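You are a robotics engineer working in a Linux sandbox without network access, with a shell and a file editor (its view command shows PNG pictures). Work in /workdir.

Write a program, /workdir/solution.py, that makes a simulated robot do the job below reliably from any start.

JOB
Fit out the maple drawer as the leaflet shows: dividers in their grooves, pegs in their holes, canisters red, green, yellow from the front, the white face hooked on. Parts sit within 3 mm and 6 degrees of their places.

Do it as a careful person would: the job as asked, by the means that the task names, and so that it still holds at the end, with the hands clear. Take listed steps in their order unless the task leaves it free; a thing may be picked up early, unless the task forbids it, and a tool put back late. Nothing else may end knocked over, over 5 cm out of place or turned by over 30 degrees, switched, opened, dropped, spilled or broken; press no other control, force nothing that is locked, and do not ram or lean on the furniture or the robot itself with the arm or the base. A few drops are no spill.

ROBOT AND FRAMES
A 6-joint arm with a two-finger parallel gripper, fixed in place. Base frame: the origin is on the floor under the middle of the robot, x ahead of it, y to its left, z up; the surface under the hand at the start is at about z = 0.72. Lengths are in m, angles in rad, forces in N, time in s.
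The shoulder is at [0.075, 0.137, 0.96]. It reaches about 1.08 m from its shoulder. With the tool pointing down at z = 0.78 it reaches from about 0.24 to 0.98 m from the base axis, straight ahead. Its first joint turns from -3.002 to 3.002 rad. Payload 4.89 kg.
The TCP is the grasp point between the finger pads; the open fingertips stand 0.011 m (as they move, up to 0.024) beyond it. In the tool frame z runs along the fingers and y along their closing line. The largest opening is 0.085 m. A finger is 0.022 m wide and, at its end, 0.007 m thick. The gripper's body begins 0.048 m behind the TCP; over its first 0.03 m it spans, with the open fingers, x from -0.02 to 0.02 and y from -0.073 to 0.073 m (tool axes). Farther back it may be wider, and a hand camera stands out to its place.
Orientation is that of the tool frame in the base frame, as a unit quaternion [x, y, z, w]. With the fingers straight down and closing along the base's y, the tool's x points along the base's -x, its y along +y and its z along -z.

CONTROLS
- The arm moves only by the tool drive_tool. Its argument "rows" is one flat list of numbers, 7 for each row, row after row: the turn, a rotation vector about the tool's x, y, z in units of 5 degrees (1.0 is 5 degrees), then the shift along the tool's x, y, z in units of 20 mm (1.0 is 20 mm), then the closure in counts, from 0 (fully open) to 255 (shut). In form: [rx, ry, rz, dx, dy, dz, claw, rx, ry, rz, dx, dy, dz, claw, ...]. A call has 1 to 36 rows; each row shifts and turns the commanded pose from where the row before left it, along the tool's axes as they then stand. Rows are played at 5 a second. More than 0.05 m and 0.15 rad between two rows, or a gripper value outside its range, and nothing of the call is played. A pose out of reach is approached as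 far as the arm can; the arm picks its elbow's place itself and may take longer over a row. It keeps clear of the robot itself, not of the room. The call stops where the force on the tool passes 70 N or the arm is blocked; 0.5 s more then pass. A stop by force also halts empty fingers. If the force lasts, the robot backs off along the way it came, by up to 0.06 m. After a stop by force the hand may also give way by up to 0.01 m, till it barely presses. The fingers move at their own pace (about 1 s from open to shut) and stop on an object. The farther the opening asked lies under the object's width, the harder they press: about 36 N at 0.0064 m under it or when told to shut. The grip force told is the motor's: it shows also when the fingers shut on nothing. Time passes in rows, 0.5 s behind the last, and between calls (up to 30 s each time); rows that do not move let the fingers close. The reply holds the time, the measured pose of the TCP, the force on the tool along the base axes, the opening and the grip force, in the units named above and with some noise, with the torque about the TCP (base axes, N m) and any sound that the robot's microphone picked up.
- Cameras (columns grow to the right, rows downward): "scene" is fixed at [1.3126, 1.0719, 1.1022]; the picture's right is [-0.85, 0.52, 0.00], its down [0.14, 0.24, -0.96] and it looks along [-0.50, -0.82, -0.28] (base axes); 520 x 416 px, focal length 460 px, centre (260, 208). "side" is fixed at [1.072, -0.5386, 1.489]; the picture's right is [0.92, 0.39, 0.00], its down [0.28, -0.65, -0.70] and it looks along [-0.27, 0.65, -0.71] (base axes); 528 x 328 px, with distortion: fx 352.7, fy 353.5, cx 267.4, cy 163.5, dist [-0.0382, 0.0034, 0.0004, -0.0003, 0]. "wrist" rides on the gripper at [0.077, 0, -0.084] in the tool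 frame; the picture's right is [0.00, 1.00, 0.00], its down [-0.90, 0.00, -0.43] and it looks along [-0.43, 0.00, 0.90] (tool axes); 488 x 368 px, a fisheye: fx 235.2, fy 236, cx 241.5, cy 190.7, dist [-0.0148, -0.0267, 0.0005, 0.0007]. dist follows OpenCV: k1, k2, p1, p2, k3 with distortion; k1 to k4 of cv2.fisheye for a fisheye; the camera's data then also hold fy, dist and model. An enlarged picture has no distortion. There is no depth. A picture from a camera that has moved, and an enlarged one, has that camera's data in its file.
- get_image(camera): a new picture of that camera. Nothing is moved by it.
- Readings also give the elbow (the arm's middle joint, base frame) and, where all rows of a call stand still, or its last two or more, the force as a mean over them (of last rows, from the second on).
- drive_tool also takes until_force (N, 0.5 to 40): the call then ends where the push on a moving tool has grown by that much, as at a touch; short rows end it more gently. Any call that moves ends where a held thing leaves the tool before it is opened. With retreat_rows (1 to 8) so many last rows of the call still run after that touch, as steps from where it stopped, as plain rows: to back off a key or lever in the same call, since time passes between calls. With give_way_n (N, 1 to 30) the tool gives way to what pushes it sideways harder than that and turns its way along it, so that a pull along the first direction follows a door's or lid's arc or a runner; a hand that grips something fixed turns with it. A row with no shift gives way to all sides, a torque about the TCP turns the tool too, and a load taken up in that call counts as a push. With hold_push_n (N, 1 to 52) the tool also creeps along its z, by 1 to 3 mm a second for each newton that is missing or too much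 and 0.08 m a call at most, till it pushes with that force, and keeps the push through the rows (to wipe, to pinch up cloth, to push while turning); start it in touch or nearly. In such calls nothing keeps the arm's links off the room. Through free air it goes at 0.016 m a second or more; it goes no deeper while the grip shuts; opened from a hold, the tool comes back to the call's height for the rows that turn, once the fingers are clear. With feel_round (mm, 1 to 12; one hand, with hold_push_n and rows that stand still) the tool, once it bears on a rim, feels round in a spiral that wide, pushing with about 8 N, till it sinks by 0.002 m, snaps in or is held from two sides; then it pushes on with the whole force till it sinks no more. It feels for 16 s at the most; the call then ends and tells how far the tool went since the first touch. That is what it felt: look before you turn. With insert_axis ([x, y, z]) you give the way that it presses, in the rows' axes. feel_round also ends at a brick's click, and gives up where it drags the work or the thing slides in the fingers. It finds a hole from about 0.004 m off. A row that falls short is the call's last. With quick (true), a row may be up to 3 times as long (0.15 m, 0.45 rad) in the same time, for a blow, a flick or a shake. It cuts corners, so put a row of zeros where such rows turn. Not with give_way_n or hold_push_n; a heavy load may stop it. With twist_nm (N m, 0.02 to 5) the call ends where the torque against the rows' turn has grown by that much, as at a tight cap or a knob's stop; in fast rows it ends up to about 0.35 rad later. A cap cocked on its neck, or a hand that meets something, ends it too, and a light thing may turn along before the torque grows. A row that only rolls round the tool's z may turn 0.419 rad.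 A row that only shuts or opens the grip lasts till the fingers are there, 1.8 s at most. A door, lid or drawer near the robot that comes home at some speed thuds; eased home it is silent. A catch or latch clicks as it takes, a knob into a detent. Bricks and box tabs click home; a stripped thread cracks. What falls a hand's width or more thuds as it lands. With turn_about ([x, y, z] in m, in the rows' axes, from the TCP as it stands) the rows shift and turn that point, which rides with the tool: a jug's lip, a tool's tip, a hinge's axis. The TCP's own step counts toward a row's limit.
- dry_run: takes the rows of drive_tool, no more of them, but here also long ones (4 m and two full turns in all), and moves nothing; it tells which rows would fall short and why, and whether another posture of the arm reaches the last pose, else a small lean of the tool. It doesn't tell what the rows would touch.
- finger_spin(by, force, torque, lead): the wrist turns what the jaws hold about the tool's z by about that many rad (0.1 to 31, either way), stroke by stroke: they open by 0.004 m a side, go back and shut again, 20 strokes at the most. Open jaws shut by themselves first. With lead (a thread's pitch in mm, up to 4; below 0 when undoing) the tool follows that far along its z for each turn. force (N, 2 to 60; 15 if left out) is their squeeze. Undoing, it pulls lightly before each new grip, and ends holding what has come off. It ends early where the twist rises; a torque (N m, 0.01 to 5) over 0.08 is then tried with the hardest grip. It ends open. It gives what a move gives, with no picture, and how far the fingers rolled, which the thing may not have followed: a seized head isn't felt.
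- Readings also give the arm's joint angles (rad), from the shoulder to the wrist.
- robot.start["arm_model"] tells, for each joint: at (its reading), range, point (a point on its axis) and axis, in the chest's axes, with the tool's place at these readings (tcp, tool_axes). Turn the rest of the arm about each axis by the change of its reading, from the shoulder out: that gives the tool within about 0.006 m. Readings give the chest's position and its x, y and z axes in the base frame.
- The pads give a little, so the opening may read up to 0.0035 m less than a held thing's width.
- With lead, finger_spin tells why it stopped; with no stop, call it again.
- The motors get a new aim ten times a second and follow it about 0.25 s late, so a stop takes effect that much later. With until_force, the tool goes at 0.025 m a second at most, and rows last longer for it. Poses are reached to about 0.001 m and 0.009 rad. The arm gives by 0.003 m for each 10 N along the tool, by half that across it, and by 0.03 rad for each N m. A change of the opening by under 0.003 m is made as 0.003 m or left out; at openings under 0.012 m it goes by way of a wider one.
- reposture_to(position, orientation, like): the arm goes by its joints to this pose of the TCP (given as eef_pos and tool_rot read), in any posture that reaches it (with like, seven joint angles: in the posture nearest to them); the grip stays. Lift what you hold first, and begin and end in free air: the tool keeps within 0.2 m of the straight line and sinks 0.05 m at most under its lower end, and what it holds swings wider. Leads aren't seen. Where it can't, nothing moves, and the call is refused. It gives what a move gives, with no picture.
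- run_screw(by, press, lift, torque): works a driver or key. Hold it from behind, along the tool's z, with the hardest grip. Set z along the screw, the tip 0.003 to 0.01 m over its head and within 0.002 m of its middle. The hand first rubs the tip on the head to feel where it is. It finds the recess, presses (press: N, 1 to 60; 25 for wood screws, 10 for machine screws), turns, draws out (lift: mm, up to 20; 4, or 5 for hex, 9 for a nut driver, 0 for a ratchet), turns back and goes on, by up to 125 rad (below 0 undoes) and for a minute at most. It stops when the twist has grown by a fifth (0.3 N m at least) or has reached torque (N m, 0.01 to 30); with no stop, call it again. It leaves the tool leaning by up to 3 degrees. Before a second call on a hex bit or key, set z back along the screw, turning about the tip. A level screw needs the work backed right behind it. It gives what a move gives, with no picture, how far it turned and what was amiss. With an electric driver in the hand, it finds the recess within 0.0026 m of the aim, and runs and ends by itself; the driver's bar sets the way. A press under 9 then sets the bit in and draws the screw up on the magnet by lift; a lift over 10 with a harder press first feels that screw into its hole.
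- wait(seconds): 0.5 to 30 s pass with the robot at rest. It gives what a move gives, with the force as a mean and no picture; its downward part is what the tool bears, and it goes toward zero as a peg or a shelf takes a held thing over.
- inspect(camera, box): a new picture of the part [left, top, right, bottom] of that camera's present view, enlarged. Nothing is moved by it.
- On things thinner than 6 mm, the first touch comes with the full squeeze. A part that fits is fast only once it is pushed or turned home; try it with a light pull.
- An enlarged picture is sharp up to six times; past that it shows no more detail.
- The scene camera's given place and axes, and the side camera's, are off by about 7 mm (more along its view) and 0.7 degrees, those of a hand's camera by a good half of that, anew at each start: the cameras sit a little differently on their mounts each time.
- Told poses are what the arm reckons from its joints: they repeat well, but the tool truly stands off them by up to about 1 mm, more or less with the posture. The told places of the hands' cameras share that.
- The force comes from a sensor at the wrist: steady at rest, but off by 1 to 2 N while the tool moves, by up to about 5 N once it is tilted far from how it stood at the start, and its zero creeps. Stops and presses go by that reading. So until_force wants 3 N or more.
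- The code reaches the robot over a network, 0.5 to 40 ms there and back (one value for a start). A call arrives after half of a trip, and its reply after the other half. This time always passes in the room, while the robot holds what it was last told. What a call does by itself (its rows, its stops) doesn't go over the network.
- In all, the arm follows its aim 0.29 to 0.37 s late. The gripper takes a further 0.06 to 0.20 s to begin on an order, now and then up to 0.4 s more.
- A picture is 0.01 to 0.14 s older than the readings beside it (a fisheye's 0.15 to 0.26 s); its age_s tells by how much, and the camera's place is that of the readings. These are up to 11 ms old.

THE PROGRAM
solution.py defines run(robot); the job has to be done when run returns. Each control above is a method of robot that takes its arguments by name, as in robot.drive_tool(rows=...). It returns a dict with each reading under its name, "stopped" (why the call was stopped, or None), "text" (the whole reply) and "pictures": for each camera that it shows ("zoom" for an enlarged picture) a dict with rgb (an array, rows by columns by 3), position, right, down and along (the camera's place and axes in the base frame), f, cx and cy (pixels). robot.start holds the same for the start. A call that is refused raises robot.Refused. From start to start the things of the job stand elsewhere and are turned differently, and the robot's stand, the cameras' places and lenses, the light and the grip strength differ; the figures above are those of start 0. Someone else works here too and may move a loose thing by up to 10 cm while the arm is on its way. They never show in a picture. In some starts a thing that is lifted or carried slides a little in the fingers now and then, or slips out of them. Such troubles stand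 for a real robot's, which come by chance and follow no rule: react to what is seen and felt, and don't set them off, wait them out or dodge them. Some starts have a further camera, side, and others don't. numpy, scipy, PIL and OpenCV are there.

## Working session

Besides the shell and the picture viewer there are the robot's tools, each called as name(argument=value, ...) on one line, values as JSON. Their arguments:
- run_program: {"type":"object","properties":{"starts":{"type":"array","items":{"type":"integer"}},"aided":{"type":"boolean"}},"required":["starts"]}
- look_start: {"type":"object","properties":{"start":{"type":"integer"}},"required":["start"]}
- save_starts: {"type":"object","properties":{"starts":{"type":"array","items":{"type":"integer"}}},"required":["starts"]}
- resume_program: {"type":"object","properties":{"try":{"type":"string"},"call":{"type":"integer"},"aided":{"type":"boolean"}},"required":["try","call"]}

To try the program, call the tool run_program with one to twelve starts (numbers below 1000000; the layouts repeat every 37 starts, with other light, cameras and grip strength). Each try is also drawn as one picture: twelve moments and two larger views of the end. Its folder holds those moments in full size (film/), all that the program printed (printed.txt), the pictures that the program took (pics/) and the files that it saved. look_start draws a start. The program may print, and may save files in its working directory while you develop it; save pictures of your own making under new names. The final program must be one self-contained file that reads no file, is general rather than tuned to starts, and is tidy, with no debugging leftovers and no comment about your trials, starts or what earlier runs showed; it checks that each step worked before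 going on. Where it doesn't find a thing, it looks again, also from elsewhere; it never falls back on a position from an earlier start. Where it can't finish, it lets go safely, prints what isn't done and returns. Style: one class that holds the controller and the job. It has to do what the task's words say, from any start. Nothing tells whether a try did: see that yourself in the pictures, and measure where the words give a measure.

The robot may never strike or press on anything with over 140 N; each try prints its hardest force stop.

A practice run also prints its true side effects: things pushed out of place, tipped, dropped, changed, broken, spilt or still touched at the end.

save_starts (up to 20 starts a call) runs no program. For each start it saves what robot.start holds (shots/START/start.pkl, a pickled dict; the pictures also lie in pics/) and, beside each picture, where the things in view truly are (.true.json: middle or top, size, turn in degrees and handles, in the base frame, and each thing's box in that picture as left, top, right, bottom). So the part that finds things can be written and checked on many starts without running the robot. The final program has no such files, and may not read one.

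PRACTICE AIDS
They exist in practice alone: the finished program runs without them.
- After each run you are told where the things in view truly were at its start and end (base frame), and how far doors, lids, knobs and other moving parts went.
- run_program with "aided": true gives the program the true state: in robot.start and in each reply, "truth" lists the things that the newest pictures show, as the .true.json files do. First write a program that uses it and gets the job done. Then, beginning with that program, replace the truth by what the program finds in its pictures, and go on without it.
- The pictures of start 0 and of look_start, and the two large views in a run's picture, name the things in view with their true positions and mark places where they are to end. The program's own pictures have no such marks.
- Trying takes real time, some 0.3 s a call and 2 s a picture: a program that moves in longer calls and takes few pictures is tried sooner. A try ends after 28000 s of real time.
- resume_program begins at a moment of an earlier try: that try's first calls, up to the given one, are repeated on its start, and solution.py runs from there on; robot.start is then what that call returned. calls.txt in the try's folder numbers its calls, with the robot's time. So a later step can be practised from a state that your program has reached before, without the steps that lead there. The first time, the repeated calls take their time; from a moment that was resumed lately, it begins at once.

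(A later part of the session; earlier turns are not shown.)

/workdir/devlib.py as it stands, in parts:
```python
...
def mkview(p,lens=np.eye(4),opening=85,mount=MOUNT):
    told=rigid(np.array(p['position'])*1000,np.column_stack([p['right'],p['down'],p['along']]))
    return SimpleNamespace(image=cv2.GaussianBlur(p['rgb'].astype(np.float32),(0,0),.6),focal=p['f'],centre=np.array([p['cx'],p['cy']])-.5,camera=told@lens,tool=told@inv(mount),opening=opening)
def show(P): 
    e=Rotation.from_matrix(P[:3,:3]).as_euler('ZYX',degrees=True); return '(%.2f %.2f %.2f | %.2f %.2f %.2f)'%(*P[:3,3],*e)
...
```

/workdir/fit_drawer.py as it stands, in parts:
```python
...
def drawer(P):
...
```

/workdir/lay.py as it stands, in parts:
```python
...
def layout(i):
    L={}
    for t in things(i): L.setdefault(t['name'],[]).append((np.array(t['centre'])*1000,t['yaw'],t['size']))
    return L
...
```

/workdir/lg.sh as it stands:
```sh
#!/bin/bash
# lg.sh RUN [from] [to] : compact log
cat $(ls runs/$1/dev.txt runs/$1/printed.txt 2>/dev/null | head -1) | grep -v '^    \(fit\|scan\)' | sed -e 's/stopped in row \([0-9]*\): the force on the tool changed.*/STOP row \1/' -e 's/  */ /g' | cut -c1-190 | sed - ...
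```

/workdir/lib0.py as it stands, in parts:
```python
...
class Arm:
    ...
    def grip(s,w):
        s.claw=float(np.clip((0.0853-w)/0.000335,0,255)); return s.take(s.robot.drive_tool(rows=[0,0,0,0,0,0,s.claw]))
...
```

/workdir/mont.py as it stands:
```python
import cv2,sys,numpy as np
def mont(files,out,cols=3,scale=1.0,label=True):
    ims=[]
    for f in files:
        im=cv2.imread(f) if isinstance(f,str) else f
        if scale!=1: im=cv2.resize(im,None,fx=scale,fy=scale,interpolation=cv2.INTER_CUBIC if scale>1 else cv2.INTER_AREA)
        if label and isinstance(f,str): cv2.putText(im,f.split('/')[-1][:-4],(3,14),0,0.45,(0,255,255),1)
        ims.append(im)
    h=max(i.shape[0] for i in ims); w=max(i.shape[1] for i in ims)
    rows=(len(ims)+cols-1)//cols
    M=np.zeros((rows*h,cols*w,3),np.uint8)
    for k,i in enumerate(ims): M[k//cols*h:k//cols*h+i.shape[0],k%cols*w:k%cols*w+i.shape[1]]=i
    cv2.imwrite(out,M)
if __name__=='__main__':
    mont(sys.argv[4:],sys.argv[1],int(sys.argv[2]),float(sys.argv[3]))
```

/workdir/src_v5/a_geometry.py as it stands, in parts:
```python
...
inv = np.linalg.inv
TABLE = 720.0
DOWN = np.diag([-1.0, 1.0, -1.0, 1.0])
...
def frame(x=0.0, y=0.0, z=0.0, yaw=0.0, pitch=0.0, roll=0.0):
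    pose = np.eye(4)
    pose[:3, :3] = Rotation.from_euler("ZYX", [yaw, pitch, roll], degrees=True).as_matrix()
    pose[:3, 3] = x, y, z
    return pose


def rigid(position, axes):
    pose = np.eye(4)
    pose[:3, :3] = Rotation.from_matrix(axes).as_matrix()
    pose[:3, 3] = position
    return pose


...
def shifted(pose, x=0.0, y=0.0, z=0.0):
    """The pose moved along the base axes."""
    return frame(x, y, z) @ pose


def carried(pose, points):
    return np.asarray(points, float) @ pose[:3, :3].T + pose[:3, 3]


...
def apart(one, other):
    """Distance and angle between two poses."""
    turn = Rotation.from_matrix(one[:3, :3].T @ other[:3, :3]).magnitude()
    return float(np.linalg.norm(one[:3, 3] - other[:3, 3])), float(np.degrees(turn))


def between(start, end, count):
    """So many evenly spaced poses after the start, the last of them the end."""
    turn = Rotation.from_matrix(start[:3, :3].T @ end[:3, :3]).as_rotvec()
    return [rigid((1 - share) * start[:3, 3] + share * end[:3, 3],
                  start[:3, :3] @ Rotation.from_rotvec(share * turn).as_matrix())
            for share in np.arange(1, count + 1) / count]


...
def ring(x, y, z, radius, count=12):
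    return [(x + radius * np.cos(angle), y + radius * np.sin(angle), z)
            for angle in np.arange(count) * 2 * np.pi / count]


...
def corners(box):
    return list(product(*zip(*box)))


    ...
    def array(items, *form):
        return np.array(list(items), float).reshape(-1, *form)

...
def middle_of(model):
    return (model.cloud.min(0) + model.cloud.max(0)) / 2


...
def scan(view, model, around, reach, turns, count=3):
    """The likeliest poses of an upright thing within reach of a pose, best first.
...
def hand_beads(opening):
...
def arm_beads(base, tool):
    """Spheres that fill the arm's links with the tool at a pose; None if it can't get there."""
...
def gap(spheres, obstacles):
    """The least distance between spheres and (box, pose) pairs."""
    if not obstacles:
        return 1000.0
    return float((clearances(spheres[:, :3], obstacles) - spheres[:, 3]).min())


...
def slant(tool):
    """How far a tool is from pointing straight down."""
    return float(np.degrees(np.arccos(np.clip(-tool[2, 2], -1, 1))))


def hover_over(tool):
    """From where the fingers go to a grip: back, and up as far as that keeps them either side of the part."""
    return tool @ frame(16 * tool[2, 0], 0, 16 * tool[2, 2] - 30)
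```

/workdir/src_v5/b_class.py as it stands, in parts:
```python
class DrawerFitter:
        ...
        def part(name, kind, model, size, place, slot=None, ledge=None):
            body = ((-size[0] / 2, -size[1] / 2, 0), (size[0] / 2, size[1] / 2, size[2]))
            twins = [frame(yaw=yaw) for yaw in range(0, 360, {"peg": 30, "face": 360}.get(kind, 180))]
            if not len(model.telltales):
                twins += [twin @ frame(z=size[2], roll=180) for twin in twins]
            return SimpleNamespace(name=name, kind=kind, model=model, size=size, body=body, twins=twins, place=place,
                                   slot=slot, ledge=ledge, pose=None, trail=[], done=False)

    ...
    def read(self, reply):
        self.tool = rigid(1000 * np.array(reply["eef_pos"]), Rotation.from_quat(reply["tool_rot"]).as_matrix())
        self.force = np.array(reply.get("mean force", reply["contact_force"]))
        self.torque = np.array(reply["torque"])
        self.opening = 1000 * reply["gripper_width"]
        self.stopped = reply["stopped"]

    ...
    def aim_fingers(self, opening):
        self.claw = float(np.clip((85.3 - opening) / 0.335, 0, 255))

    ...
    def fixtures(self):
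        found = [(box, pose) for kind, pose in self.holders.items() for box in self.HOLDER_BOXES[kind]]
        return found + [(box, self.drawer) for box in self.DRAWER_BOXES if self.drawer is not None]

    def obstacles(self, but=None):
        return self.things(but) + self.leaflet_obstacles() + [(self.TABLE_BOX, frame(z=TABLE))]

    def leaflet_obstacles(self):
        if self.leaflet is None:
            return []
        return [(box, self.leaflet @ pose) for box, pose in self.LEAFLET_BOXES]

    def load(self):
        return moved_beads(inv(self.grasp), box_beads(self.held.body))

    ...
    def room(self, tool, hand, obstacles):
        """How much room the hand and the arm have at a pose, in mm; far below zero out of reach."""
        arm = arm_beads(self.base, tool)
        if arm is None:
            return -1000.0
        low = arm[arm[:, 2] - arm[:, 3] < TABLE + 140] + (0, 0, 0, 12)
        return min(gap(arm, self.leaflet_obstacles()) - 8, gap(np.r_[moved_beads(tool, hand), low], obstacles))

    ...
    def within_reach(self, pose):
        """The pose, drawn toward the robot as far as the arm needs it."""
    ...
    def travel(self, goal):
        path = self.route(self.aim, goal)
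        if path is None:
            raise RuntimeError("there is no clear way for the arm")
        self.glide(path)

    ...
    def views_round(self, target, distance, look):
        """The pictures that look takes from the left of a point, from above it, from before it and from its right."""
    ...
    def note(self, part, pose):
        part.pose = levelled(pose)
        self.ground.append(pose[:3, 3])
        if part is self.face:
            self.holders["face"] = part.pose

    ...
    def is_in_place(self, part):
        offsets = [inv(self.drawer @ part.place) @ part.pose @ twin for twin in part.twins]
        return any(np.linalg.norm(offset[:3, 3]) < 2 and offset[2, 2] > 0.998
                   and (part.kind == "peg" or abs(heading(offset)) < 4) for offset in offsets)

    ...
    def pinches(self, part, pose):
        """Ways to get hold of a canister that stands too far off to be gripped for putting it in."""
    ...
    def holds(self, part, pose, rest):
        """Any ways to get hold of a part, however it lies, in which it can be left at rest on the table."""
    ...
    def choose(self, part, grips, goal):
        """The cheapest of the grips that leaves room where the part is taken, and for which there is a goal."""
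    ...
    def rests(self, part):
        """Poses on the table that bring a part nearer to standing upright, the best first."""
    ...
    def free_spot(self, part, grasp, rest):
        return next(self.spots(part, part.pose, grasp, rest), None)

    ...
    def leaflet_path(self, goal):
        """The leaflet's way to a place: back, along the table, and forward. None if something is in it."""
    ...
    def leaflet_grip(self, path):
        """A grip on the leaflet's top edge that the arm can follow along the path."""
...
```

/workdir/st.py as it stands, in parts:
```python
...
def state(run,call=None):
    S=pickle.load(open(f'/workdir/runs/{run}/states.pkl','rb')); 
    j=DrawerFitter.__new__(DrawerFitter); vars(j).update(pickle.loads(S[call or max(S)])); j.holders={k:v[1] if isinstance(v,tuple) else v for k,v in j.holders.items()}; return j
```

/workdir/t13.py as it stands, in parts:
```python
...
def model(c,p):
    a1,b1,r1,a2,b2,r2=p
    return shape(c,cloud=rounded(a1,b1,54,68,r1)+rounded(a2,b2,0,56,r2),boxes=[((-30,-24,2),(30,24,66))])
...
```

```bash
cd /workdir && ./lg.sh 024_start38 | awk '/fit_part yellow/{f=1} f' | head -50; echo; ./lg.sh 024_start72 | awk '/fit_part yellow/{f=1} f' | head -70
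```

```text
> fit_part yellow canister t438
STATE 289
> rearrange yellow canister t438
> move_leaflet t438
> search_leaflet t438
 #290 t442.3 12r [ 667. 156.9 1240.6] F [-1.96, -0.17, 0.52] T [0.05, -0.08, -0.05] w85.1 
 leaflet (455.94 147.92 720.62|1.94 0.00 0.00) []
 #292 t446.8 16r [ 375.1 145.6 1027.5] F [1.48, 0.68, 1.01] T [-0.09, 0.37, -0.02] w50.0 
 #293 t447.6 1r [ 384.1 145.4 1012.5] F [1.0, 0.3, 1.5] T [-0.08, 0.26, -0.01] w50.0 
 #294 t450.1 9r until_force=4 [405.2 146.3 975.7] F [1.4, 0.6, 1.9] T [-0.1, 0.33, -0.02] w50.0 
 #295 t451.6 1r [405.2 146.3 976.3] F [1.96, 0.57, 2.44] T [-0.05, 0.41, -0.04] w2.9 
 #296 t457.2 25r [ 406.5 -129.9 976.3] F [0.0, 0.5, 2.2] T [0.32, 0.5, 0.19] w2.9 
 #297 t458.9 1r [ 406.5 -130. 975.7] F [1.41, 0.8, 1.39] T [-0.13, 0.35, -0.04] w50.0 
 #298 t460.2 3r [ 376.8 -130.8 1026.8] F [1.8, 0.7, 1.5] T [-0.11, 0.36, -0.05] w50.0 
> search_leaflet t460
 #299 t464.1 16r [ 677.2 -122. 1239.3] F [-1.58, 0.68, 1.02] T [0.0, -0.1, -0.03] w84.8 
 leaflet (455.48 -124.16 720.38|1.90 0.00 0.00) []
STATE 300
> rearrange yellow canister t464
> take yellow canister t464
 #301 t470.1 23r [896.7 611.3 816.7] F [3.01, 1.24, 2.05] T [-0.18, 0.42, 0.07] w84.8 
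> check_place yellow canister t470
 = None q0.02 (-1.09 -4.17 -0.02|-1.62 0.00 -0.00)
 not taken cost 38 open 85 slant 43 grip (0.00 0.00 59.00|114.00 -43.00 0.00) rest (0.00 0.00 0.00|0.00 0.00 0.00)
> locate yellow canister t470
 #303 t472.7 9r [ 721.8 556. 1016.7] F [-1.08, -0.52, 0.51] T [0.01, 0.08, -0.02] w84.8 
STATE 305
> rearrange yellow canister t473
yellow canister: the yellow canister is out of reach
STATE 305
> rearrange yellow canister t473
yellow canister: the yellow canister is out of reach
STATE 305
> rearrange yellow canister t473
yellow canister: the yellow canister is out of reach
STATE 305
> rearrange yellow canister t473
yellow canister: the yellow canister is out of reach
STATE 305
> rearrange yellow canister t473
yellow canister: the yellow canister is out of reach
STATE 305
> rearrange yellow canister t473
yellow canister: the yellow canister is out of reach
STATE 305
> rearrange yellow canister t473
yellow canister: the yellow canister is out of reach
> move_leaflet t473
> search_leaflet t473
 #306 t483.8 19r [ 675.9 -117.2 1239.9] F [-1.29, -0.16, 0.23] T [0.01, -0.09, -0.04] w85.1 

> fit_part yellow canister t423
> take yellow canister t423
 #294 t426.3 13r [852.2 457.2 835.7] F [-1.24, 1.65, -0.05] T [-0.24, -0.25, -0.04] w72.5 
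> check_place yellow canister t426
 = 1.7312682040298328 q0.88 (-1.60 -0.39 0.53|0.15 -0.03 0.00)
 #296 t427.4 2r [852.4 457.8 821.3] F [-1.5, 1.3, 0.5] T [-0.23, -0.2, -0.04] w72.5 
 #297 t429.5 7r until_force=5 [855.5 457.4 790.7] F [-1.8, 1.3, 0.4] T [-0.23, -0.26, -0.05] w72.5 
 #298 t431.6 1r [855.8 457.6 791. ] F [-1.14, 0.97, 0.04] T [-0.14, -0.18, -0.05] w52.1 
 #299 t433.0 4r [855.8 457.9 810.2] F [-1.63, 1.05, -2.0] T [-0.19, -0.32, -0.05] w52.1 
 took cost 13 open 72 slant 10 grip (-2.08 0.00 70.50|0.00 -10.00 0.00) rest ()
> put_in yellow canister t433
 #300 t435.9 18r [722.4 215.8 925.7] F [-0.6, 1.8, -0.1] T [-0.29, -0.09, -0.06] w17.1 stopped in row 11: the held thing left the tool; the commanded pose is
yellow canister: the yellow canister slipped out of the fingers
> locate yellow canister t436
STATE 300
> find_strayed yellow canister t436
 #301 t436.8 1r [722.5 215.8 925.8] F [-0.73, 1.55, 0.02] T [-0.25, -0.08, -0.06] w0.0 
 #302 t440.2 14r [749.7 228.8 954.6] F [-1.65, 2.66, 0.02] T [-0.36, -0.22, -0.08] w84.8 
 #304 t443.5 13r [818.5 281.1 947.7] F [-0.9, 0.57, 0.85] T [-0.1, 0.01, 0.03] w84.8 
 #306 t445.6 7r [713.1 260. 954.6] F [-1.22, 1.24, 0.01] T [-0.22, -0.16, -0.06] w84.8 
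 #308 t448.9 13r [734.7 303.6 955.1] F [-1.45, 0.08, -0.61] T [-0.02, -0.27, 0.03] w84.8 
 hunt [303, 305, 307, 309] [0.23, 0.23, 0.15, 0.15] (655.92 276.21 761.93|-95.84 8.91 -91.70) 4s
> study yellow canister t449
 #310 t458.0 23r [689.8 278.9 873.9] F [-1.21, 2.48, 0.12] T [-0.35, -0.2, -0.07] w84.8 
 #312 t461.3 13r [749.9 287.3 855.7] F [-0.8, 0.62, -0.07] T [-0.1, -0.13, 0.03] w84.8 
 #314 t463.4 7r [695.9 274.5 873.5] F [-1.49, 1.43, -0.27] T [-0.19, -0.3, -0.09] w84.8 
 #316 t466.7 13r [692.5 267.5 873.9] F [-1.33, 0.46, -0.46] T [-0.13, -0.2, -0.01] w84.8 
 hunt [311, 313, 315, 317] [0.27, 0.27, 0.26, 0.26] (655.98 275.12 761.45|-95.71 4.87 -92.06) 4s
 flip q0.65 (724.25 269.32 760.25|85.69 -5.35 -88.04)
STATE 317
> rearrange yellow canister t467
> take yellow canister t467
 #318 t476.5 23r [693.8 292.8 823.4] F [-0.19, -1.28, -1.04] T [0.13, -0.12, -0.01] w82.0 
> check_place yellow canister t476
 = 0.4606238399242676 q0.73 (0.43 -0.04 -0.16|-0.01 -0.23 0.02)
 #320 t477.6 2r [693. 287.8 808.5] F [-0.1, -1.5, -0.4] T [0.14, -0.03, -0.03] w82.0 
 #321 t479.6 7r until_force=5 [691.3 279.5 779.4] F [-0.6, -0.9, -0.5] T [0.07, -0.11, 0.02] w82.0 
 #322 t481.5 1r [691.2 279.6 779.7] F [-0.5, -0.62, -0.39] T [-0.01, -0.11, 0.02] w68.3 
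 #323 t483.0 4r [691.3 279.7 800. ] F [0.06, -1.14, -2.73] T [-0.02, 0.02, -0.06] w68.3 
 took cost 25 open 82 slant 25 grip (-9.99 17.31 34.00|-150.00 0.00 90.00) rest (-34.00 0.00 32.00|0.00 90.00 0.00)
> set_down yellow canister t483
 #324 t488.7 22r [ 494.2 -259. 780.9] F [-1.73, 5.1, -2.28] T [-0.39, -0.19, -0.39] w68.0 
 #325 t491.0 8r until_force=4 [ 494.3 -258.9 757.9] F [-1.7, 5.5, -1.4] T [-0.42, -0.13, -0.33] w68.0 
> let_go yellow canister t491
 #326 t492.2 1r [ 494.3 -258.9 758. ] F [-1.79, 5.56, -0.52] T [-0.39, -0.15, -0.34] w85.1 
 #327 t493.7 4r [ 492.4 -285.1 788.4] F [-1.42, 4.82, 0.05] T [-0.37, -0.09, -0.29] w85.1 
 left (529.17 -243.52 752.00|176.38 90.00 0.00)
> take yellow canister t494
yellow canister: there is no clear way for the arm
> take yellow canister t494
yellow canister: there is no clear way for the arm
> take yellow canister t494
yellow canister: there is no clear way for the arm
> take yellow canister t494
yellow canister: there is no clear way for the arm
> take yellow canister t494
yellow canister: there is no clear way for the arm
> take yellow canister t494
yellow canister: there is no clear way for the arm
 #328 t496.8 3r [ 492.4 -285.2 889.7] F [-1.3, 4.8, 0.1] T [-0.38, -0.13, -0.31] w72.5 
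Not done: yellow canister, white face
```

```bash
cd /workdir && ./lg.sh 024_start67 | awk '/fit_part front short/{f=1} f' | head -40; cat t21.py; cat t20.py; cat ov.py; cat st.py
```

```text
> fit_part front short divider t200
> take front short divider t200
 #130 t204.2 17r [ 786. -147.4 812.7] F [-0.04, -0.33, 0.04] T [0.01, -0.02, -0.01] w19.9 
> check_place front short divider t204
 = 0.917991366598453 q0.92 (0.02 0.01 -0.07|0.01 0.00 -0.00)
 #132 t205.4 2r [ 786.7 -147.7 796. ] F [-0.3, -0.3, 0.3] T [0.03, -0.04, -0.02] w19.9 
 #133 t207.4 7r until_force=5 [ 786.8 -147.6 766. ] F [-0.3, -0.3, 0.4] T [0.04, -0.03, 0.0] w19.9 
 #134 t208.8 1r [ 786.8 -147.6 766. ] F [-0.28, -0.26, 0.43] T [0.02, -0.01, -0.01] w8.2 
 #135 t210.3 4r [ 786.6 -147.4 800.7] F [-0.42, -0.37, -0.42] T [0.04, -0.05, -0.01] w8.2 
 took cost 3 open 20 slant 0 grip (-22.00 0.00 41.00|0.00 0.00 0.00) rest ()
> put_in front short divider t210
> level front short divider t210
 #136 t213.0 22r [726.6 -18.2 915.6] F [-0.3, -0.6, -0.1] T [0.1, -0.06, -0.02] w0.0 stopped in row 11: the held thing left the tool; the commanded pose is heard: thud
front short divider: the front short divider slipped out of the fingers
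> locate front short divider t213
STATE 136
> find_strayed front short divider t213
 #137 t213.8 1r [726.5 -18.1 915.6] F [-0.19, -0.65, 0.08] T [0.1, -0.02, -0.02] w0.0 
 #138 t215.8 7r [747.9 -96.2 954.8] F [-0.26, -0.09, 0.17] T [-0.03, -0.04, -0.02] w84.6 
 #140 t219.1 13r [833.1 -78.2 947.3] F [-0.23, -0.38, 0.67] T [0.06, -0.06, -0.05] w84.6 
 #142 t221.2 7r [729.5 -50.7 954.6] F [-0.11, -0.22, 0.19] T [0.03, 0.0, 0.03] w84.6 
 #144 t224.2 12r [767.8 -20.9 955.2] F [-0.22, -0.22, 0.2] T [0.05, -0.06, 0.01] w84.6 
 hunt [139, 141, 143, 145] [1.35, 1.34, 1.33, 1.33] (734.39 -55.17 733.43|165.77 10.72 88.67) 3s
> study front short divider t224
 #146 t232.8 23r [737.8 -36.9 866.2] F [0.02, -0.52, 0.13] T [0.06, 0.01, 0.03] w84.6 
 #148 t236.0 13r [800.9 -47. 850.6] F [-0.42, -0.41, 0.27] T [0.04, -0.07, -0.04] w84.6 
 #150 t237.9 6r [736.1 -31.9 866. ] F [0.05, -0.08, 0.66] T [0.0, 0.05, 0.01] w84.6 
 #152 t241.2 13r [739.5 -30. 866.3] F [-0.04, -0.3, 0.27] T [0.05, -0.02, -0.02] w84.6 
 hunt [147, 149, 151, 153] [1.31, 1.3, 1.3, 1.3] (745.16 -11.86 733.86|-14.25 -10.36 89.77) 4s
 flip q0.85 (734.05 -55.46 734.05|165.74 10.35 90.25)
STATE 153
> rearrange front short divider t241
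front short divider: there is no room to grip the front short divider
STATE 153
> rearrange front short divider t241
front short divider: there is no room to grip the front short divider
STATE 153
> rearrange front short divider t241
front short divider: there is no room to grip the front short divider
STATE 153
"""t21.py RUN:n ... : pictures of hunts with the found box"""
from st import *
from ov import loadrun
from t18 import wire
import functools
loadrun=functools.lru_cache(None)(loadrun)
def case(arg):
    run,n=arg.split(':'); run=run if '_' in run else '023_start'+run; n=int(n)
    LOG,PICS,view=loadrun(run); S=pickle.load(open(f'runs/{run}/states.pkl','rb'))
    e=[e for e in LOG if e['kind']=='hunt' and e['views'][0]['n']==n][0]
    k=max(k for k in S if k<n); j=state(run,k)
    import re
    name=re.findall(r'> find_strayed (.*) t\d+',open(f'runs/{run}/dev.txt').read().split('STATE %d\n'%k)[-1])[0]
    return j,[p for p in j.parts if p.name==name][0],e,[view(d) for d in e['views']]
if __name__=='__main__':
  ims=[]
  for arg in sys.argv[1:]:
    j,p,e,vs=case(arg)
    for v in (vs[1],vs[2],vs[0])[:3 if len(sys.argv)<8 else 2]:
        im=(255*(v.image/255)**.7).astype(np.uint8)[:,:,::-1].copy(); wire(im,v,p.body,e['out'],(0,255,0))
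        cv2.putText(im,arg,(3,20),0,.7,(0,255,255),2); ims.append(cv2.resize(im,(320,320),interpolation=cv2.INTER_AREA))
  mont(ims,'view/a.png',6)
"""t20.py RUN... : each study: pictures with found box; planning from it"""
from st import *
from ov import loadrun
from t18 import wire
def describe(j,p):
    t=time.process_time(); ch=j.choose(p,j.grips,j.placing); what='direct'
    if ch is None:
        for k,rest in enumerate(j.rests(p)):
            ch=j.choose(p,partial(j.holds,rest=rest),partial(j.free_spot,rest=rest)); what='rest%d'%k
            if ch: break
    return ('NONE' if ch is None else '%s cost %.0f slant %.0f open %.0f %s'%(what,ch.cost,slant(ch.pose@ch.grip),ch.opening,show(ch.grip@DOWN)))+' %.1fs'%(time.process_time()-t)
def studies(run):
    LOG,PICS,view=loadrun(run); S=pickle.load(open(f'runs/{run}/states.pkl','rb'))
    for e in LOG:
        if e['kind']=='hunt' and e['args'][1]==30:
            j=state(run,max(k for k in S if k<e['views'][0]['n'])); p=[p for p in j.parts if p.pose is None and p.trail][-1]
            yield j,p,e,[view(d) for d in e['views']]
if __name__=='__main__':
  ims=[]
  for run in sys.argv[1:]:
    for j,p,e,vs in studies(run):
        f=right_way_up(vs,p.model,e['out'],e['k']['blockers']); p.pose=f.pose
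        if p.kind=='peg': p.pose=p.pose@frame(yaw=np.degrees(np.arctan2(p.pose[2,1],p.pose[2,0])))
        print(run,vs[0].n,p.name,'s%.2f q%.2f'%(e['all'][0][0],f.quality),show(inv(j.drawer)@p.pose),describe(j,p),flush=True)
        for v in vs[1:3]:
            im=v.image.astype(np.uint8)[:,:,::-1].copy(); wire(im,v,p.body,p.pose,(0,255,0))
            q=pixels(v,carried(inv(v.camera)@p.pose,(0,0,p.size[2]))); cv2.circle(im,tuple(int(z) for z in q),4,(0,0,255),-1)
            cv2.putText(im,'%s:%d'%(run[4:],vs[0].n),(3,20),0,.7,(0,255,255),2); ims.append(cv2.resize(im,(320,320),interpolation=cv2.INTER_AREA))
  mont(ims,'view/a.png',6)
"""ov.py RUN n1 n2 ... : draws the last fit of each model on these pictures"""
from devlib import *
def loadrun(run):
    LOG,PICS=pickle.load(open(f'/workdir/runs/{run}/log.pkl','rb'))
    def view(d): return SimpleNamespace(image=cv2.GaussianBlur(cv2.imdecode(PICS[d['n']],1).astype(np.float32),(0,0),.6),**d)
    return LOG,PICS,view
if __name__=='__main__':
    LOG,PICS,view=loadrun(sys.argv[1]); ims=[]; ns=[int(a) for a in sys.argv[2:]] or list(PICS); k=1.3 if len(ns)<7 else .9 if len(ns)<17 else .6
    for n in ns:
        last={}
        for e in LOG:
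            for d in e['views']:
                if d['n']==n: last[e['model']['colour'],len(e['model']['marks'])]=(d,e)
        im=cv2.resize(cv2.imdecode(PICS[n],1)[:,:,::-1].copy(),None,fx=k,fy=k,interpolation=cv2.INTER_CUBIC if k>1 else cv2.INTER_AREA)
        for d,e in last.values(): im=draw(view(d),[(SimpleNamespace(**e['model']),e['out'],e.get('k',{}).get('blockers',()))],k,im)
        cv2.putText(im,str(n),(3,16),0,.6,(0,255,255),2); ims.append(im)
    mont(ims,'/workdir/view/a.png',min(len(ns),3 if len(ns)<7 else 4 if len(ns)<17 else 6))
from devlib import *
exec(open('/workdir/src/b_class.py').read())
def state(run,call=None):
    S=pickle.load(open(f'/workdir/runs/{run}/states.pkl','rb')); 
    j=DrawerFitter.__new__(DrawerFitter); vars(j).update(pickle.loads(S[call or max(S)])); j.holders={k:v[1] if isinstance(v,tuple) else v for k,v in j.holders.items()}; return j
```

```bash
cd /workdir && python3 t21.py 024_start67:147 024_start72:311 024_start39:313 && cat devlib.py | head -60
```

```text
import pickle,json,time,sys,cv2,numpy as np
exec(open('/workdir/src/a_geometry.py').read())
from mont import mont
np.set_printoptions(precision=2,suppress=True,linewidth=160)
MOUNT=rigid((77,0,-84),np.array([[0,1,0],[-.902,0,-.431],[-.431,0,.902]]).T)
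def mkview(p,lens=np.eye(4),opening=85,mount=MOUNT):
    told=rigid(np.array(p['position'])*1000,np.column_stack([p['right'],p['down'],p['along']]))
    return SimpleNamespace(image=cv2.GaussianBlur(p['rgb'].astype(np.float32),(0,0),.6),focal=p['f'],centre=np.array([p['cx'],p['cy']])-.5,camera=told@lens,tool=told@inv(mount),opening=opening)
def show(P): 
    e=Rotation.from_matrix(P[:3,:3]).as_euler('ZYX',degrees=True); return '(%.2f %.2f %.2f | %.2f %.2f %.2f)'%(*P[:3,3],*e)
def draw(view,items,k=1.5,im=None):
    """items: (model,pose,blockers)"""
    if im is None: im=cv2.resize(np.clip(view.image,0,255).astype(np.uint8)[:,:,::-1].copy(),None,fx=k,fy=k,interpolation=cv2.INTER_CUBIC)
    for model,pose,bl in items:
        h=match(view,model,pose,.5,bl) if len(model.cloud)+len(model.borders) else None
        if h is None:
            for a,b in pixels(view,carried(inv(view.camera)@pose,model.marks)): cv2.line(im,tuple(int(z) for z in (a+.5)*k),tuple(int(z) for z in (b+.5)*k),(0,255,255),1,cv2.LINE_AA)
            continue
        for a,b,c,s in zip(h.places,h.offsets,h.trust,h.scale): cv2.circle(im,tuple(int(round(z*8)) for z in (a+.5)*k-.5),9,(255,0,0) if c<.3 else (0,220,0) if abs(b)<max(1,.3*s) else (0,0,255),-1,cv2.LINE_AA,3)
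    return im
```

View /workdir/view/a.png

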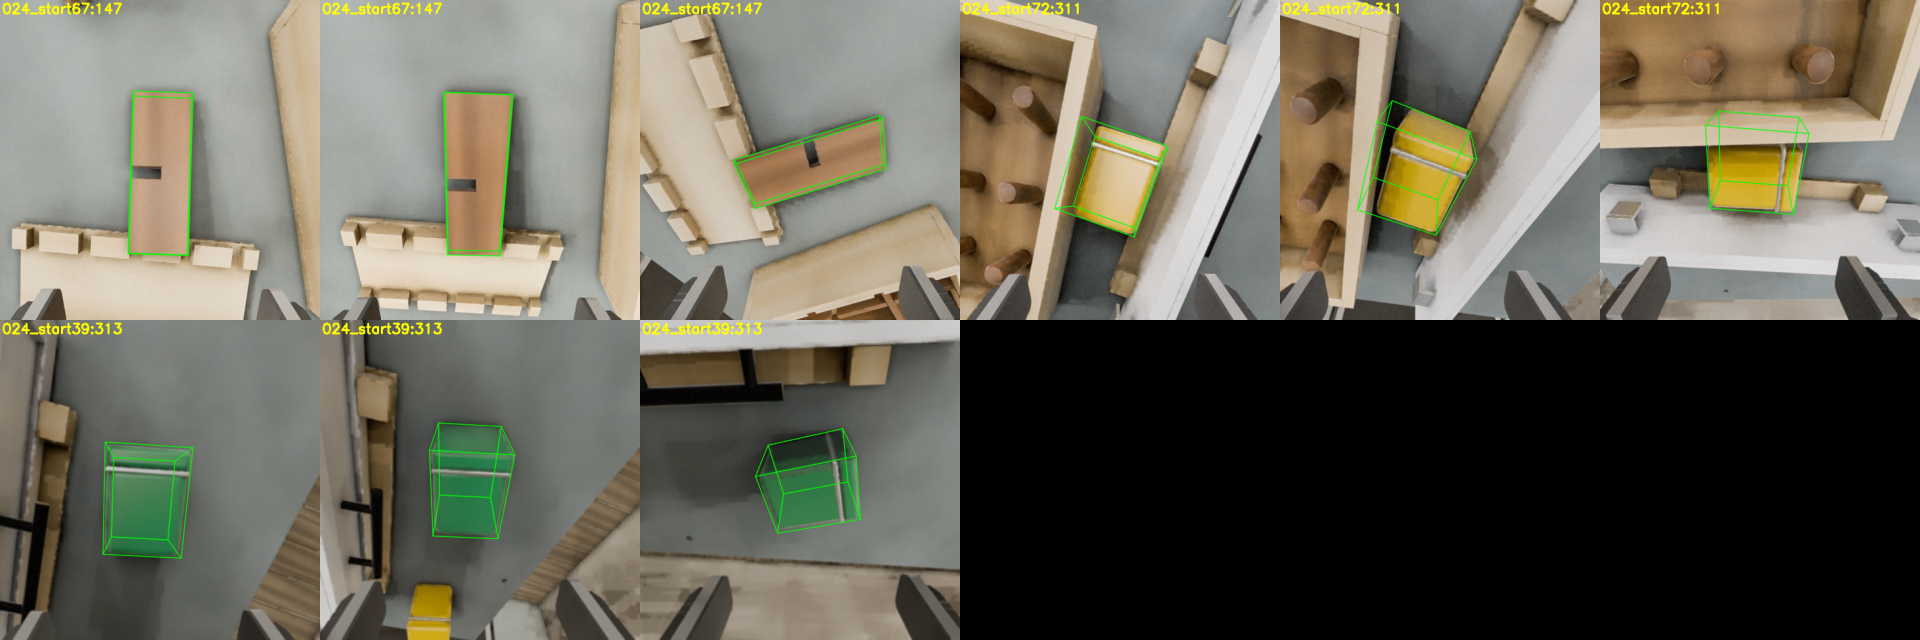

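```bash
cd /workdir && which gcc cc g++ clang tcc; python3 -m pip list 2>/dev/null | head -40; nproc; cat plan_test.py; cat > t22.py <<'E'
from st import *
j=state('024_start67',153); p=j.dividers[4]
print(show(inv(j.drawer)@p.pose), show(inv(j.drawer)@j.holders['divider']))
for rest in j.rests(p):
    hs=list(j.holds(p,p.pose,rest)); print(show(rest),len(hs), j.choose(p,partial(j.holds,rest=rest),lambda *a:1) is not None)
    for h in sorted(hs,key=lambda h:h.cost)[:6]: print('  ',round(h.cost),show(h.grasp@DOWN),h.opening,j.free_spot(p,h.grasp,rest) is not None)
j=state('024_start38',305); p=j.canisters[2]
print(show(p.pose),show(j.leaflet),show(j.leaflet_home))
for pose in (p.pose@t for t in p.twins):
  for o in j.pinches(p,pose):
    tool=pose@o.grip; a=arm_beads(j.base,tool)
    if a is not None: print(show(o.grip@DOWN),'arm %.0f'%gap(a,j.leaflet_obstacles()),[round(j.room(t,hand_beads(85),j.obstacles(but=p))) for t in (tool,shifted(tool,z=16),hover_over(tool))])
E
python3 t22.py 2>&1 | grep -v -i 'gimbal\|^  e=' | head -80
```

```text
2
"""offline: are there grips and routes in each layout?"""
from devlib import *
import lay
exec(open('/workdir/src/b_class.py').read())
DR=pickle.load(open('drawers.pkl','rb'))
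class R: pass
def setup(i):
    r=R(); r.start=pickle.load(open(f'shots/{i}/start.pkl','rb')); j=DrawerFitter(r); L=lay.layout(i)
    j.drawer=DR[i]
    if 'leaflet' in L: c,y,_=L['leaflet'][0]; j.leaflet=frame(c[0],c[1],TABLE,y-90)
    else:
        from lay import things
        best=[]
        for cam in ('side','scene'):
            if cam in r.start['pictures']:
                v=mkview(r.start['pictures'][cam]); v.tool=frame(z=5000); best.append(scan(v,j.leaflet_model,j.drawer@frame(-325,0),120,12,count=1)[0])
        j.leaflet=max(best,key=lambda b:b[0])[1]
    j.leaflet_home=j.leaflet; j.ground=[carried(j.leaflet,(-60,0,0)),*carried(j.drawer,corners(j.DRAWER_BOXES[1]))]
    for p in j.canisters: c,y,_=L[p.name][0]; j.note(p,frame(c[0],c[1],TABLE,y-90))
    c,y,_=L['white drawer face'][0]; j.note(j.face,frame(c[0],c[1],TABLE+6,y+180))
    P=np.mean([c for c,_,_ in L.get('walnut cup peg',[])],0); j.holders['peg']=frame(P[0],P[1],TABLE,L['peg block'][0][1]-90 if 'peg block' in L else 10)
    Rk=np.mean([c for n in L if 'divider' in n for c,_,_ in L[n]],0); j.holders['divider']=frame(Rk[0],Rk[1],TABLE,L['long plain divider'][0][1])
    j.ground+= [q for k in ('peg','divider') for q in carried(j.holders[k],corners(j.HOLDER_BOXES[k][0]))]
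    for p in j.dividers+j.pegs: p.done=True; p.pose=j.drawer@p.place
    return j
def gd(g):
    tilt=np.degrees(np.arccos(-g[2,2])); return 't%.0f'%tilt+('up' if g[2,0]>.05 else '')+' a%.0f x%.0f'%((heading(g@DOWN)+45)%90-45,np.hypot(*g[:2,3]))
if __name__=='__main__':
  for i in [int(a) for a in sys.argv[1:]] or range(37):
    t=time.process_time(); j=setup(i); o='%2d'%i; fs=partial(j.free_spot,rest=frame())
    try:
        for p in j.canisters:
            ch=j.choose(p,j.grips,j.placing)
            if ch is None:
                ch=j.choose(p,j.pinches,fs)
                if ch is None:
                    goal=j.leaflet_aside(p); g=j.leaflet_grip(j.leaflet_path(goal)); o+=' LEAF(%.0f %.0f y%.0f)'%(*(goal-j.leaflet)[:2,3],g[1,3]); j.leaflet=goal
                    ch=j.choose(p,j.pinches,fs)
                p.pose=ch.pose; o+=' pinch '+gd(ch.grip)+' g%.0f'%gap(arm_beads(j.base,p.pose@ch.grip),j.leaflet_obstacles()); j.aim=j.tool=frame(720,450,1000)@DOWN; j.opening=85; j.claw=0; len(j.route(j.aim,hover_over(p.pose@ch.grip)))
                j.held,j.grasp=p,ch.grasp; j.tool=j.aim=j.within_reach(shifted(p.pose@ch.grip,z=20)); j.opening=52
                spot,rt=next((s,r) for s in islice(j.spots(p,j.pose_of(p),j.grasp,frame()),0,60,3) if (r:=j.route(j.aim,shifted(s@j.grasp,z=20)))); o+=' ->%.0f,%.0f(%d)'%(*(spot-p.pose)[:2,3],len(rt)); p.pose=spot; j.held=None
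                ch=j.choose(p,j.grips,j.placing)
            p.pose=ch.pose; o+=' %s:'%p.name[0]+gd(ch.grip)[:5]+'|'
            j.held,j.grasp=p,ch.grasp; j.aim=j.within_reach(shifted(p.pose@ch.grip,z=20)); j.opening=52; way=j.placing(p,ch.grasp); len(j.route(j.aim,j.over_place(p,way,84)@ch.grasp))
            j.held=None; p.done=True; p.pose=j.drawer@p.place
        ch=j.choose(j.face,j.grips,j.placing); g=ch.grasp; o+=' face '+gd(g)[:3]+' lean %s %s'%(j.placing(j.face,g)[1],j.placing(j.face,grip_at(0,102))[1])
        j.held,j.grasp,j.opening=j.face,g,18; len(j.route(j.drawer@j.face.ledge@g@frame(z=-13),j.over_place(j.face,j.placing(j.face,g),89.5,8)@g))
    except Exception as e: o+=' FAIL '+repr(e)
    print(o,'%.0fs'%(time.process_time()-t),flush=True)
(-31.95 -285.99 14.90 | 165.92 10.34 90.31) (65.74 -307.71 -0.04 | -17.59 0.00 -0.05)
(0.00 0.00 0.00 | 0.00 0.00 0.00) 0 False
(0.00 22.50 4.00 | 0.00 0.00 90.00) 172 True
   5 (0.00 13.47 22.50 | -180.00 0.00 90.00) 59.0 False
   5 (-0.00 13.47 22.50 | 0.00 0.00 -90.00) 59.0 True
   6 (-2.81 10.50 22.50 | -165.00 0.00 90.00) 59.0 False
   6 (-2.81 10.50 22.50 | 15.00 -0.00 -90.00) 59.0 True
   8 (-12.20 13.47 22.50 | -180.00 0.00 90.00) 59.0 False
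   8 (-12.20 13.47 22.50 | 0.00 0.00 -90.00) 59.0 True
(0.00 17.24 31.99 | 0.00 0.00 130.00) 0 False
(946.15 576.42 719.73 | 93.27 0.00 0.00) (455.48 -124.16 720.38 | 1.90 0.00 0.00) (457.11 152.28 720.40 | 1.94 0.00 0.00)
(1.66 -7.83 59.00 | 102.00 -43.00 -0.00) arm 57 [1, 6, 11]
(3.12 -14.67 59.00 | 102.00 -43.00 -0.00) arm 61 [-2, 3, 9]
(0.00 0.00 59.00 | 102.00 -50.00 -0.00) arm 56 [-13, 2, 6]
(1.66 -7.83 59.00 | 102.00 -50.00 -0.00) arm 60 [-13, 3, 3]
(3.12 -14.67 59.00 | 102.00 -50.00 -0.00) arm 63 [-12, 0, 0]
(6.10 -13.70 59.00 | 114.00 -35.00 0.00) arm 47 [-14, -4, 19]
(0.00 0.00 59.00 | 114.00 -43.00 0.00) arm 44 [-8, -8, -1]
(3.25 -7.31 59.00 | 114.00 -43.00 0.00) arm 49 [-12, -12, -1]
(6.10 -13.70 59.00 | 114.00 -43.00 0.00) arm 52 [-16, -16, -1]
(0.00 0.00 59.00 | 114.00 -50.00 0.00) arm 46 [-8, -8, -19]
(3.25 -7.31 59.00 | 114.00 -50.00 0.00) arm 50 [-13, -13, -19]
(6.10 -13.70 59.00 | 114.00 -50.00 0.00) arm 52 [-17, -17, -19]which: no gcc in (/usr/local/sbin:/usr/local/bin:/usr/sbin:/usr/bin:/sbin:/bin)
which: no cc in (/usr/local/sbin:/usr/local/bin:/usr/sbin:/usr/bin:/sbin:/bin)
which: no g++ in (/usr/local/sbin:/usr/local/bin:/usr/sbin:/usr/bin:/sbin:/bin)
which: no clang in (/usr/local/sbin:/usr/local/bin:/usr/sbin:/usr/bin:/sbin:/bin)
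which: no tcc in (/usr/local/sbin:/usr/local/bin:/usr/sbin:/usr/bin:/sbin:/bin)
```

```bash
cd /workdir && cat lay.py | head -30 && cat > phys.py <<'E'
"""small rigid-body drop model for offline planner tests (mm, s)"""
import numpy as np
from scipy.spatial.transform import Rotation as Rot
def surf(box,step):
    lo,hi=np.array(box,float); ax=[np.linspace(a,b,max(2,int((b-a)/step)+1)) for a,b in zip(lo,hi)]
    P=np.stack(np.meshgrid(*ax,indexing='ij'),-1).reshape(-1,3); return P[((P==lo)|(P==hi)).any(1)]
def shape_points(part):
    """points, radii"""
    if part.kind=='peg':
        a=np.arange(14)*2*np.pi/14; ring=lambda r,z:np.c_[r*np.cos(a),r*np.sin(a),np.full(14,z)]
        z=np.linspace(19,58,9); P=np.r_[np.c_[0*z,0*z,z],ring(7.7,11.2),ring(7.2,66),ring(3.8,0)]; return P,np.r_[np.full(9,8.),np.zeros(42)]
    if part.kind=='canister':
        P=surf(np.add(part.body,[[4],[-4]]),9); return P,np.full(len(P),4.)
    if part.kind=='divider':
        P=surf(np.add(part.body,[[1],[-1]]),6.5); return P,np.ones(len(P))
    P=np.concatenate([surf(np.add(b,[[1],[-1]]),11) for b in part.model.boxes]); return P,np.ones(len(P))
def settle(part,pose,obstacles,v=(0,0,0),w=(0,0,0),mu=.55,T=1.6,dt=.004):
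    P,r=shape_points(part); s=np.array(part.size,float); c0=np.array([0,0,s[2]/2+(4.5 if part.kind=='peg' else 0)]); P=P-c0
    I0=np.diag(12/np.array([s[1]**2+s[2]**2,s[0]**2+s[2]**2,s[0]**2+s[1]**2]))
    R=pose[:3,:3].copy(); x=pose[:3,3]+R@c0; v=np.array(v,float); w=np.array(w,float); rad=np.linalg.norm(P,axis=1).max()+8
    B=np.array([b for b,_ in obstacles],float); M=np.array([m for _,m in obstacles]); still=0; 
    for k in range(int(T/dt)):
        v[2]-=9810*dt
        l=np.einsum('ni,nij->nj',x-M[:,:3,3],M[:,:3,:3]); near=np.linalg.norm(np.maximum(np.maximum(B[:,0]-l,l-B[:,1]),0),axis=1)<rad+np.linalg.norm(v)*dt
        if near.any():
            b,m=B[near],M[near]; A=P@R.T; L=(A+x-m[:,None,:3,3])@m[:,:3,:3]
            lo,hi=b[:,:1]-L,L-b[:,1:]; q=np.maximum(lo,hi); out=np.maximum(q,0); d=np.linalg.norm(out,axis=2)+np.minimum(q.max(2),0)-r
            i,j=np.nonzero(d<1+dt*(np.linalg.norm(v)+rad*np.linalg.norm(w)))
            if len(i):
                if len(i)>40: o=np.argsort(d[i,j]-.004*np.linalg.norm(A[j],axis=1))[:40]; i,j=i[o],j[o]
                qq=q[i,j]; n=np.where(qq.max(1,keepdims=True)>0,out[i,j],qq==qq.max(1,keepdims=True))*np.where(hi[i,j]>lo[i,j],1,-1); n=n/np.linalg.norm(n,axis=1,keepdims=True)
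                n=np.einsum('nij,nj->ni',m[i,:3,:3],n); a=A[j]-n*r[j,None]; dd=d[i,j]; I=R@I0@R.T
                t1=np.cross(n,[.3,.5,.81]); t1/=np.linalg.norm(t1,axis=1,keepdims=True); D=np.stack([n,t1,np.cross(n,t1)],1)
                J=np.concatenate([D,np.cross(a[:,None],D)],2).reshape(-1,6); W=np.eye(6); W[3:,3:]=I; K=J@W@J.T
                u=np.r_[v,w]; rhs=(J@u).reshape(-1,3); rhs[:,0]+=np.where(dd>0,dd/dt,np.maximum(.15*np.minimum(dd+.1,0)/dt,-40))
                Lip=np.linalg.eigvalsh(np.linalg.cholesky(W).T@(J.T@J)@np.linalg.cholesky(W))[-1]; lam=y=np.zeros((len(i),3)); 
                for it in range(45):
                    z=y-((K@y.ravel()).reshape(-1,3)+rhs)/Lip; z[:,0]=np.maximum(z[:,0],0); z[:,1:]*=np.minimum(1,mu*z[:,0]/(np.hypot(z[:,1],z[:,2])+1e-9))[:,None]
                    y=z+it/(it+3)*(z-lam); lam=z
                u=u+W@(J.T@lam.ravel()); v,w=u[:3],u[3:]*(.97 if lam.any() else 1)
        x=x+v*dt; R=Rot.from_rotvec(w*dt).as_matrix()@R
        still=still+1 if np.linalg.norm(v)<6 and np.linalg.norm(w)<.12 else 0
        if still>25: break
    out=np.eye(4); out[:3,:3]=R; out[:3,3]=x-R@c0; return out
E
cat > mock.py <<'E'
"""kinematic mock of the robot: runs the real planning code with known poses"""
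from devlib import *
import lay, copy, warnings, phys, traceback
warnings.simplefilter('ignore')
exec(open('/workdir/src/b_class.py').read())
DR=pickle.load(open('/workdir/drawers.pkl','rb'))
class R: pass
class Drop(Exception): pass
class Mock(DrawerFitter):
    def say(self,*a): self.notes.append(' '.join(map(str,a)))
    def true_obstacles(self,but):
        found=[(p.body,self.truth[p.name]) for p in self.parts if p is not but and p is not self.held and p.kind!='peg']
        found+=[(((-7,-7,0),(7,7,66)),self.truth[p.name]) for p in self.pegs if p is not but and p is not self.held]
        return found+self.fixtures()+self.leaflet_obstacles()+[(self.TABLE_BOX,frame(z=TABLE))]
    def play(self,rows,**o):
        for row in rows:
            to=self.tool@rigid(20*np.array(row[3:6]),Rotation.from_rotvec(5*np.array(row[:3]),degrees=True).as_matrix())
            want=85.3-.335*row[6]
            if self.held and self.watch is not None and not o and apart(self.tool,to)[0]>.01: self.watch.append((self.tool,to,self.grasp))
            if self.checking and apart(self.tool,to)[0]>.01:
                hand=np.r_[hand_beads(self.opening),self.load()] if self.held else hand_beads(self.opening)
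                for t in between(self.tool,to,3):
                    g=self.room(t,hand,self.true_obstacles(self.target if o or self.held else None))
                    if g<self.worst[0]-.01 and not o: self.worst=(g,self.step)
            self.tool=to
            if not self.held: self.opening=max(min(want,85),0)
        self.tool=self.aim
        return True
    def set_fingers(self,opening):
        self.aim_fingers(opening); self.opening=opening
        if opening==0 and self.choice is not None: self.opening=abs(self.choice.grasp[:3,1])@self.target.size
    def take(self,part,choice,rest=None):
        self.choice,self.target,self.step=choice,part,'take'
        self.say('take' if rest is None else 'hold','c%.0f s%.0f o%.0f'%(choice.cost,slant(choice.pose@choice.grip),choice.opening)); super().take(part,choice,rest); self.choice=None
    def check_place(self,part): return 0
    def set_down(self,part,rest):
        self.step='set'; super().set_down(part,rest); self.truth[part.name]=P=phys.settle(part,part.trail[-1],self.true_obstacles(part)) if part.pose is None else part.pose
        self.say('set',np.round(carried(inv(self.drawer)@P,(0,0,part.size[2]/2))),'up%.1f'%P[2,2])
    def locate(self,part):
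        self.step='look'; P=self.truth[part.name]; part.pose=P; part.slot=None
        if part.kind=='peg': part.pose=P@frame(yaw=np.degrees(np.arctan2(P[2,1],P[2,0])))
        part.done=self.is_in_place(part); self.aim_fingers(85)
        if self.checking: self.views_round(carried(P,middle_of(part.model)),170+.4*max(part.size),lambda:0)
    def move_leaflet(self,goal):
        if self.leaflet_grip(self.leaflet_path(goal)) is None: raise RuntimeError('leaflet')
        self.say('leaflet',np.round((goal-self.leaflet)[:2,3])); self.leaflet=goal; self.aim=self.tool=self.within_reach(self.leaflet@frame(220,0,520,pitch=20)@DOWN)
    def level(self,part):
        self.travel(self.drawer@part.ledge@self.grasp@frame(z=-25)); return True
    def sight(self,part): pass
    def pressed(self,free): return False
    def pass_stages(self,*a): self.watch=None; return True
    def put_in(self,part):
        self.step='put'; r=super().put_in(part); self.truth[part.name]=part.pose; return True
    def is_seated(self,*a): return True
    def dragged(self,part,shift):
        self.truth[part.name]=phys.settle(part,shifted(self.truth[part.name],*shift[:2],1),self.true_obstacles(part)); self.say('drag',np.round(shift))
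def setup(i):
    r=R(); r.start=pickle.load(open(f'/workdir/shots/{i}/start.pkl','rb')); j=Mock(r); L=lay.layout(i); j.robot=None; j.fisheye=None
    j.drawer=DR[i]
    if 'leaflet' in L: c,y,_=L['leaflet'][0]; j.leaflet=frame(c[0],c[1],TABLE,y-90)
    else:
        best=[]
        for cam in ('side','scene'):
            if cam in r.start['pictures']:
                v=mkview(r.start['pictures'][cam]); v.tool=frame(z=5000); best.append(scan(v,j.leaflet_model,j.drawer@frame(-325,0),120,12,count=1)[0])
        j.leaflet=max(best,key=lambda b:b[0])[1]
    j.leaflet_home=j.leaflet; j.ground=[carried(j.leaflet,(-60,0,0)),*carried(j.drawer,corners(j.DRAWER_BOXES[1]))]
    for p in j.canisters: c,y,_=L[p.name][0]; j.note(p,frame(c[0],c[1],TABLE,y-90))
    c,y,_=L['white drawer face'][0]; j.note(j.face,frame(c[0],c[1],TABLE+6,y+180))
    P=np.mean([c for c,_,_ in L.get('walnut cup peg',[])],0); j.holders['peg']=frame(P[0],P[1],TABLE,L['walnut cup peg'][0][1]-90)
    Rk=np.mean([c for n in L if 'divider' in n and 'rack' not in n for c,_,_ in L[n]],0); j.holders['divider']=frame(Rk[0],Rk[1],TABLE,L['long plain divider'][0][1]-90)
    j.ground+= [q for k in ('peg','divider') for q in carried(j.holders[k],corners(j.HOLDER_BOXES[k][0]))]
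    for p in j.dividers+j.pegs: p.pose=j.holders[p.kind]@p.slot
    j.truth={p.name:p.pose for p in j.parts}; j.aim=j.tool=j.drawer@frame(0,-200,300)@DOWN
    j.notes=[]; j.watch=None; j.checking=False; j.worst=(99,''); j.choice=j.target=None; j.step=''
    return j
def layouts():
    import os
    if not os.path.exists('/workdir/layouts.pkl'): pickle.dump([{k:v for k,v in vars(setup(i)).items() if k in ('drawer','leaflet','ground','holders','truth','base','mount')} for i in range(37)],open('/workdir/layouts.pkl','wb'))
    return pickle.load(open('/workdir/layouts.pkl','rb'))
START=pickle.load(open('/workdir/shots/0/start.pkl','rb'))
def fresh(i,k=0):
    """layout i with the first k parts done"""
    r=R(); r.start=START; j=Mock(r); j.robot=j.fisheye=None; vars(j).update(copy.deepcopy(layouts()[i])); j.leaflet_home=j.leaflet
    for n,p in enumerate(j.parts):
        if n<k: p.done=True; j.truth[p.name]=j.drawer@p.place
        p.pose=j.truth[p.name]
    j.aim=j.tool=j.drawer@frame(-20,0,260)@DOWN; j.notes=[]; j.watch=None; j.checking=False; j.worst=(99,''); j.choice=j.target=None; j.step=''
    return j
def quiet(j,f,*a):
    import io,contextlib; s=io.StringIO()
    with contextlib.redirect_stdout(s): r=f(*a)
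    for l in dict.fromkeys(s.getvalue().split('\n')[:-1]): j.say('!',l.split(': ')[-1])
    return r
if __name__=='__main__':
    for i in [int(a) for a in sys.argv[1:]] or range(37):
        t=time.process_time(); j=fresh(i); j.checking=True
        ok=all(quiet(j,j.fit_part,p) for p in j.parts); print(i,ok,'worst %.0f %s'%j.worst,[n for n in j.notes if not n.startswith('take')],'%.0fs'%(time.process_time()-t),flush=True)
E
time python3 mock.py 0 1 2 27
```

```text
from devlib import *
import glob
def things(i):
    T={}
    for f in sorted(glob.glob(f'/workdir/shots/{i}/pics/*.true.json')):
        for t in json.load(open(f))['things']: T[(t['name'],tuple(t['centre']))]=t
    return list(T.values())
def layout(i):
    L={}
    for t in things(i): L.setdefault(t['name'],[]).append((np.array(t['centre'])*1000,t['yaw'],t['size']))
    return L
if __name__=='__main__':
  for i in range(37):
    L=layout(i); o='%2d'%i
    for n,k in (('maple drawer box','D'),('leaflet','L'),('white drawer face','F'),('red canister','r'),('green canister','g'),('yellow canister','y')):
        if n in L:
            c,y,s=L[n][0]; o+=' %s(%3.0f,%4.0f,%4.0f)'%(k,c[0],c[1],y)+('%4.0f'%np.hypot(c[0]-60,c[1]) if k in 'rgyF' else '')
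        else: o+=' %s ?'%k
    P=np.mean([c for c,_,_ in L.get('walnut cup peg',[])],0); R=[c for n in L if 'divider' in n and 'rack' not in n for c,_,_ in L[n]]; R=np.mean(R,0)
    print(o,'P(%3.0f,%4.0f) R(%3.0f,%4.0f)'%(*P[:2],*R[:2]))
  print({n for i in range(37) for n in layout(i)})
0 True worst -11 take ['leaflet [   0. -360.]', 'hold c87 s43 o85', 'set [-156.  405.   34.] up1.0'] 14s
1 True worst -11 take ['leaflet [   0. -280.]', 'hold c41 s43 o85', 'set [-128.  407.   34.] up1.0'] 6s
2 True worst -11 take ['hold c26 s0 o22', 'set [-316. -329.   22.] up1.0', 'hold c23 s35 o85', 'set [-61. 385.  34.] up1.0'] 7s
27 True worst -11 take ['hold c45 s43 o85', 'set [-394.  355.   34.] up1.0'] 9s
real	0m37.369s
user	0m36.236s
sys	0m0.870s
```

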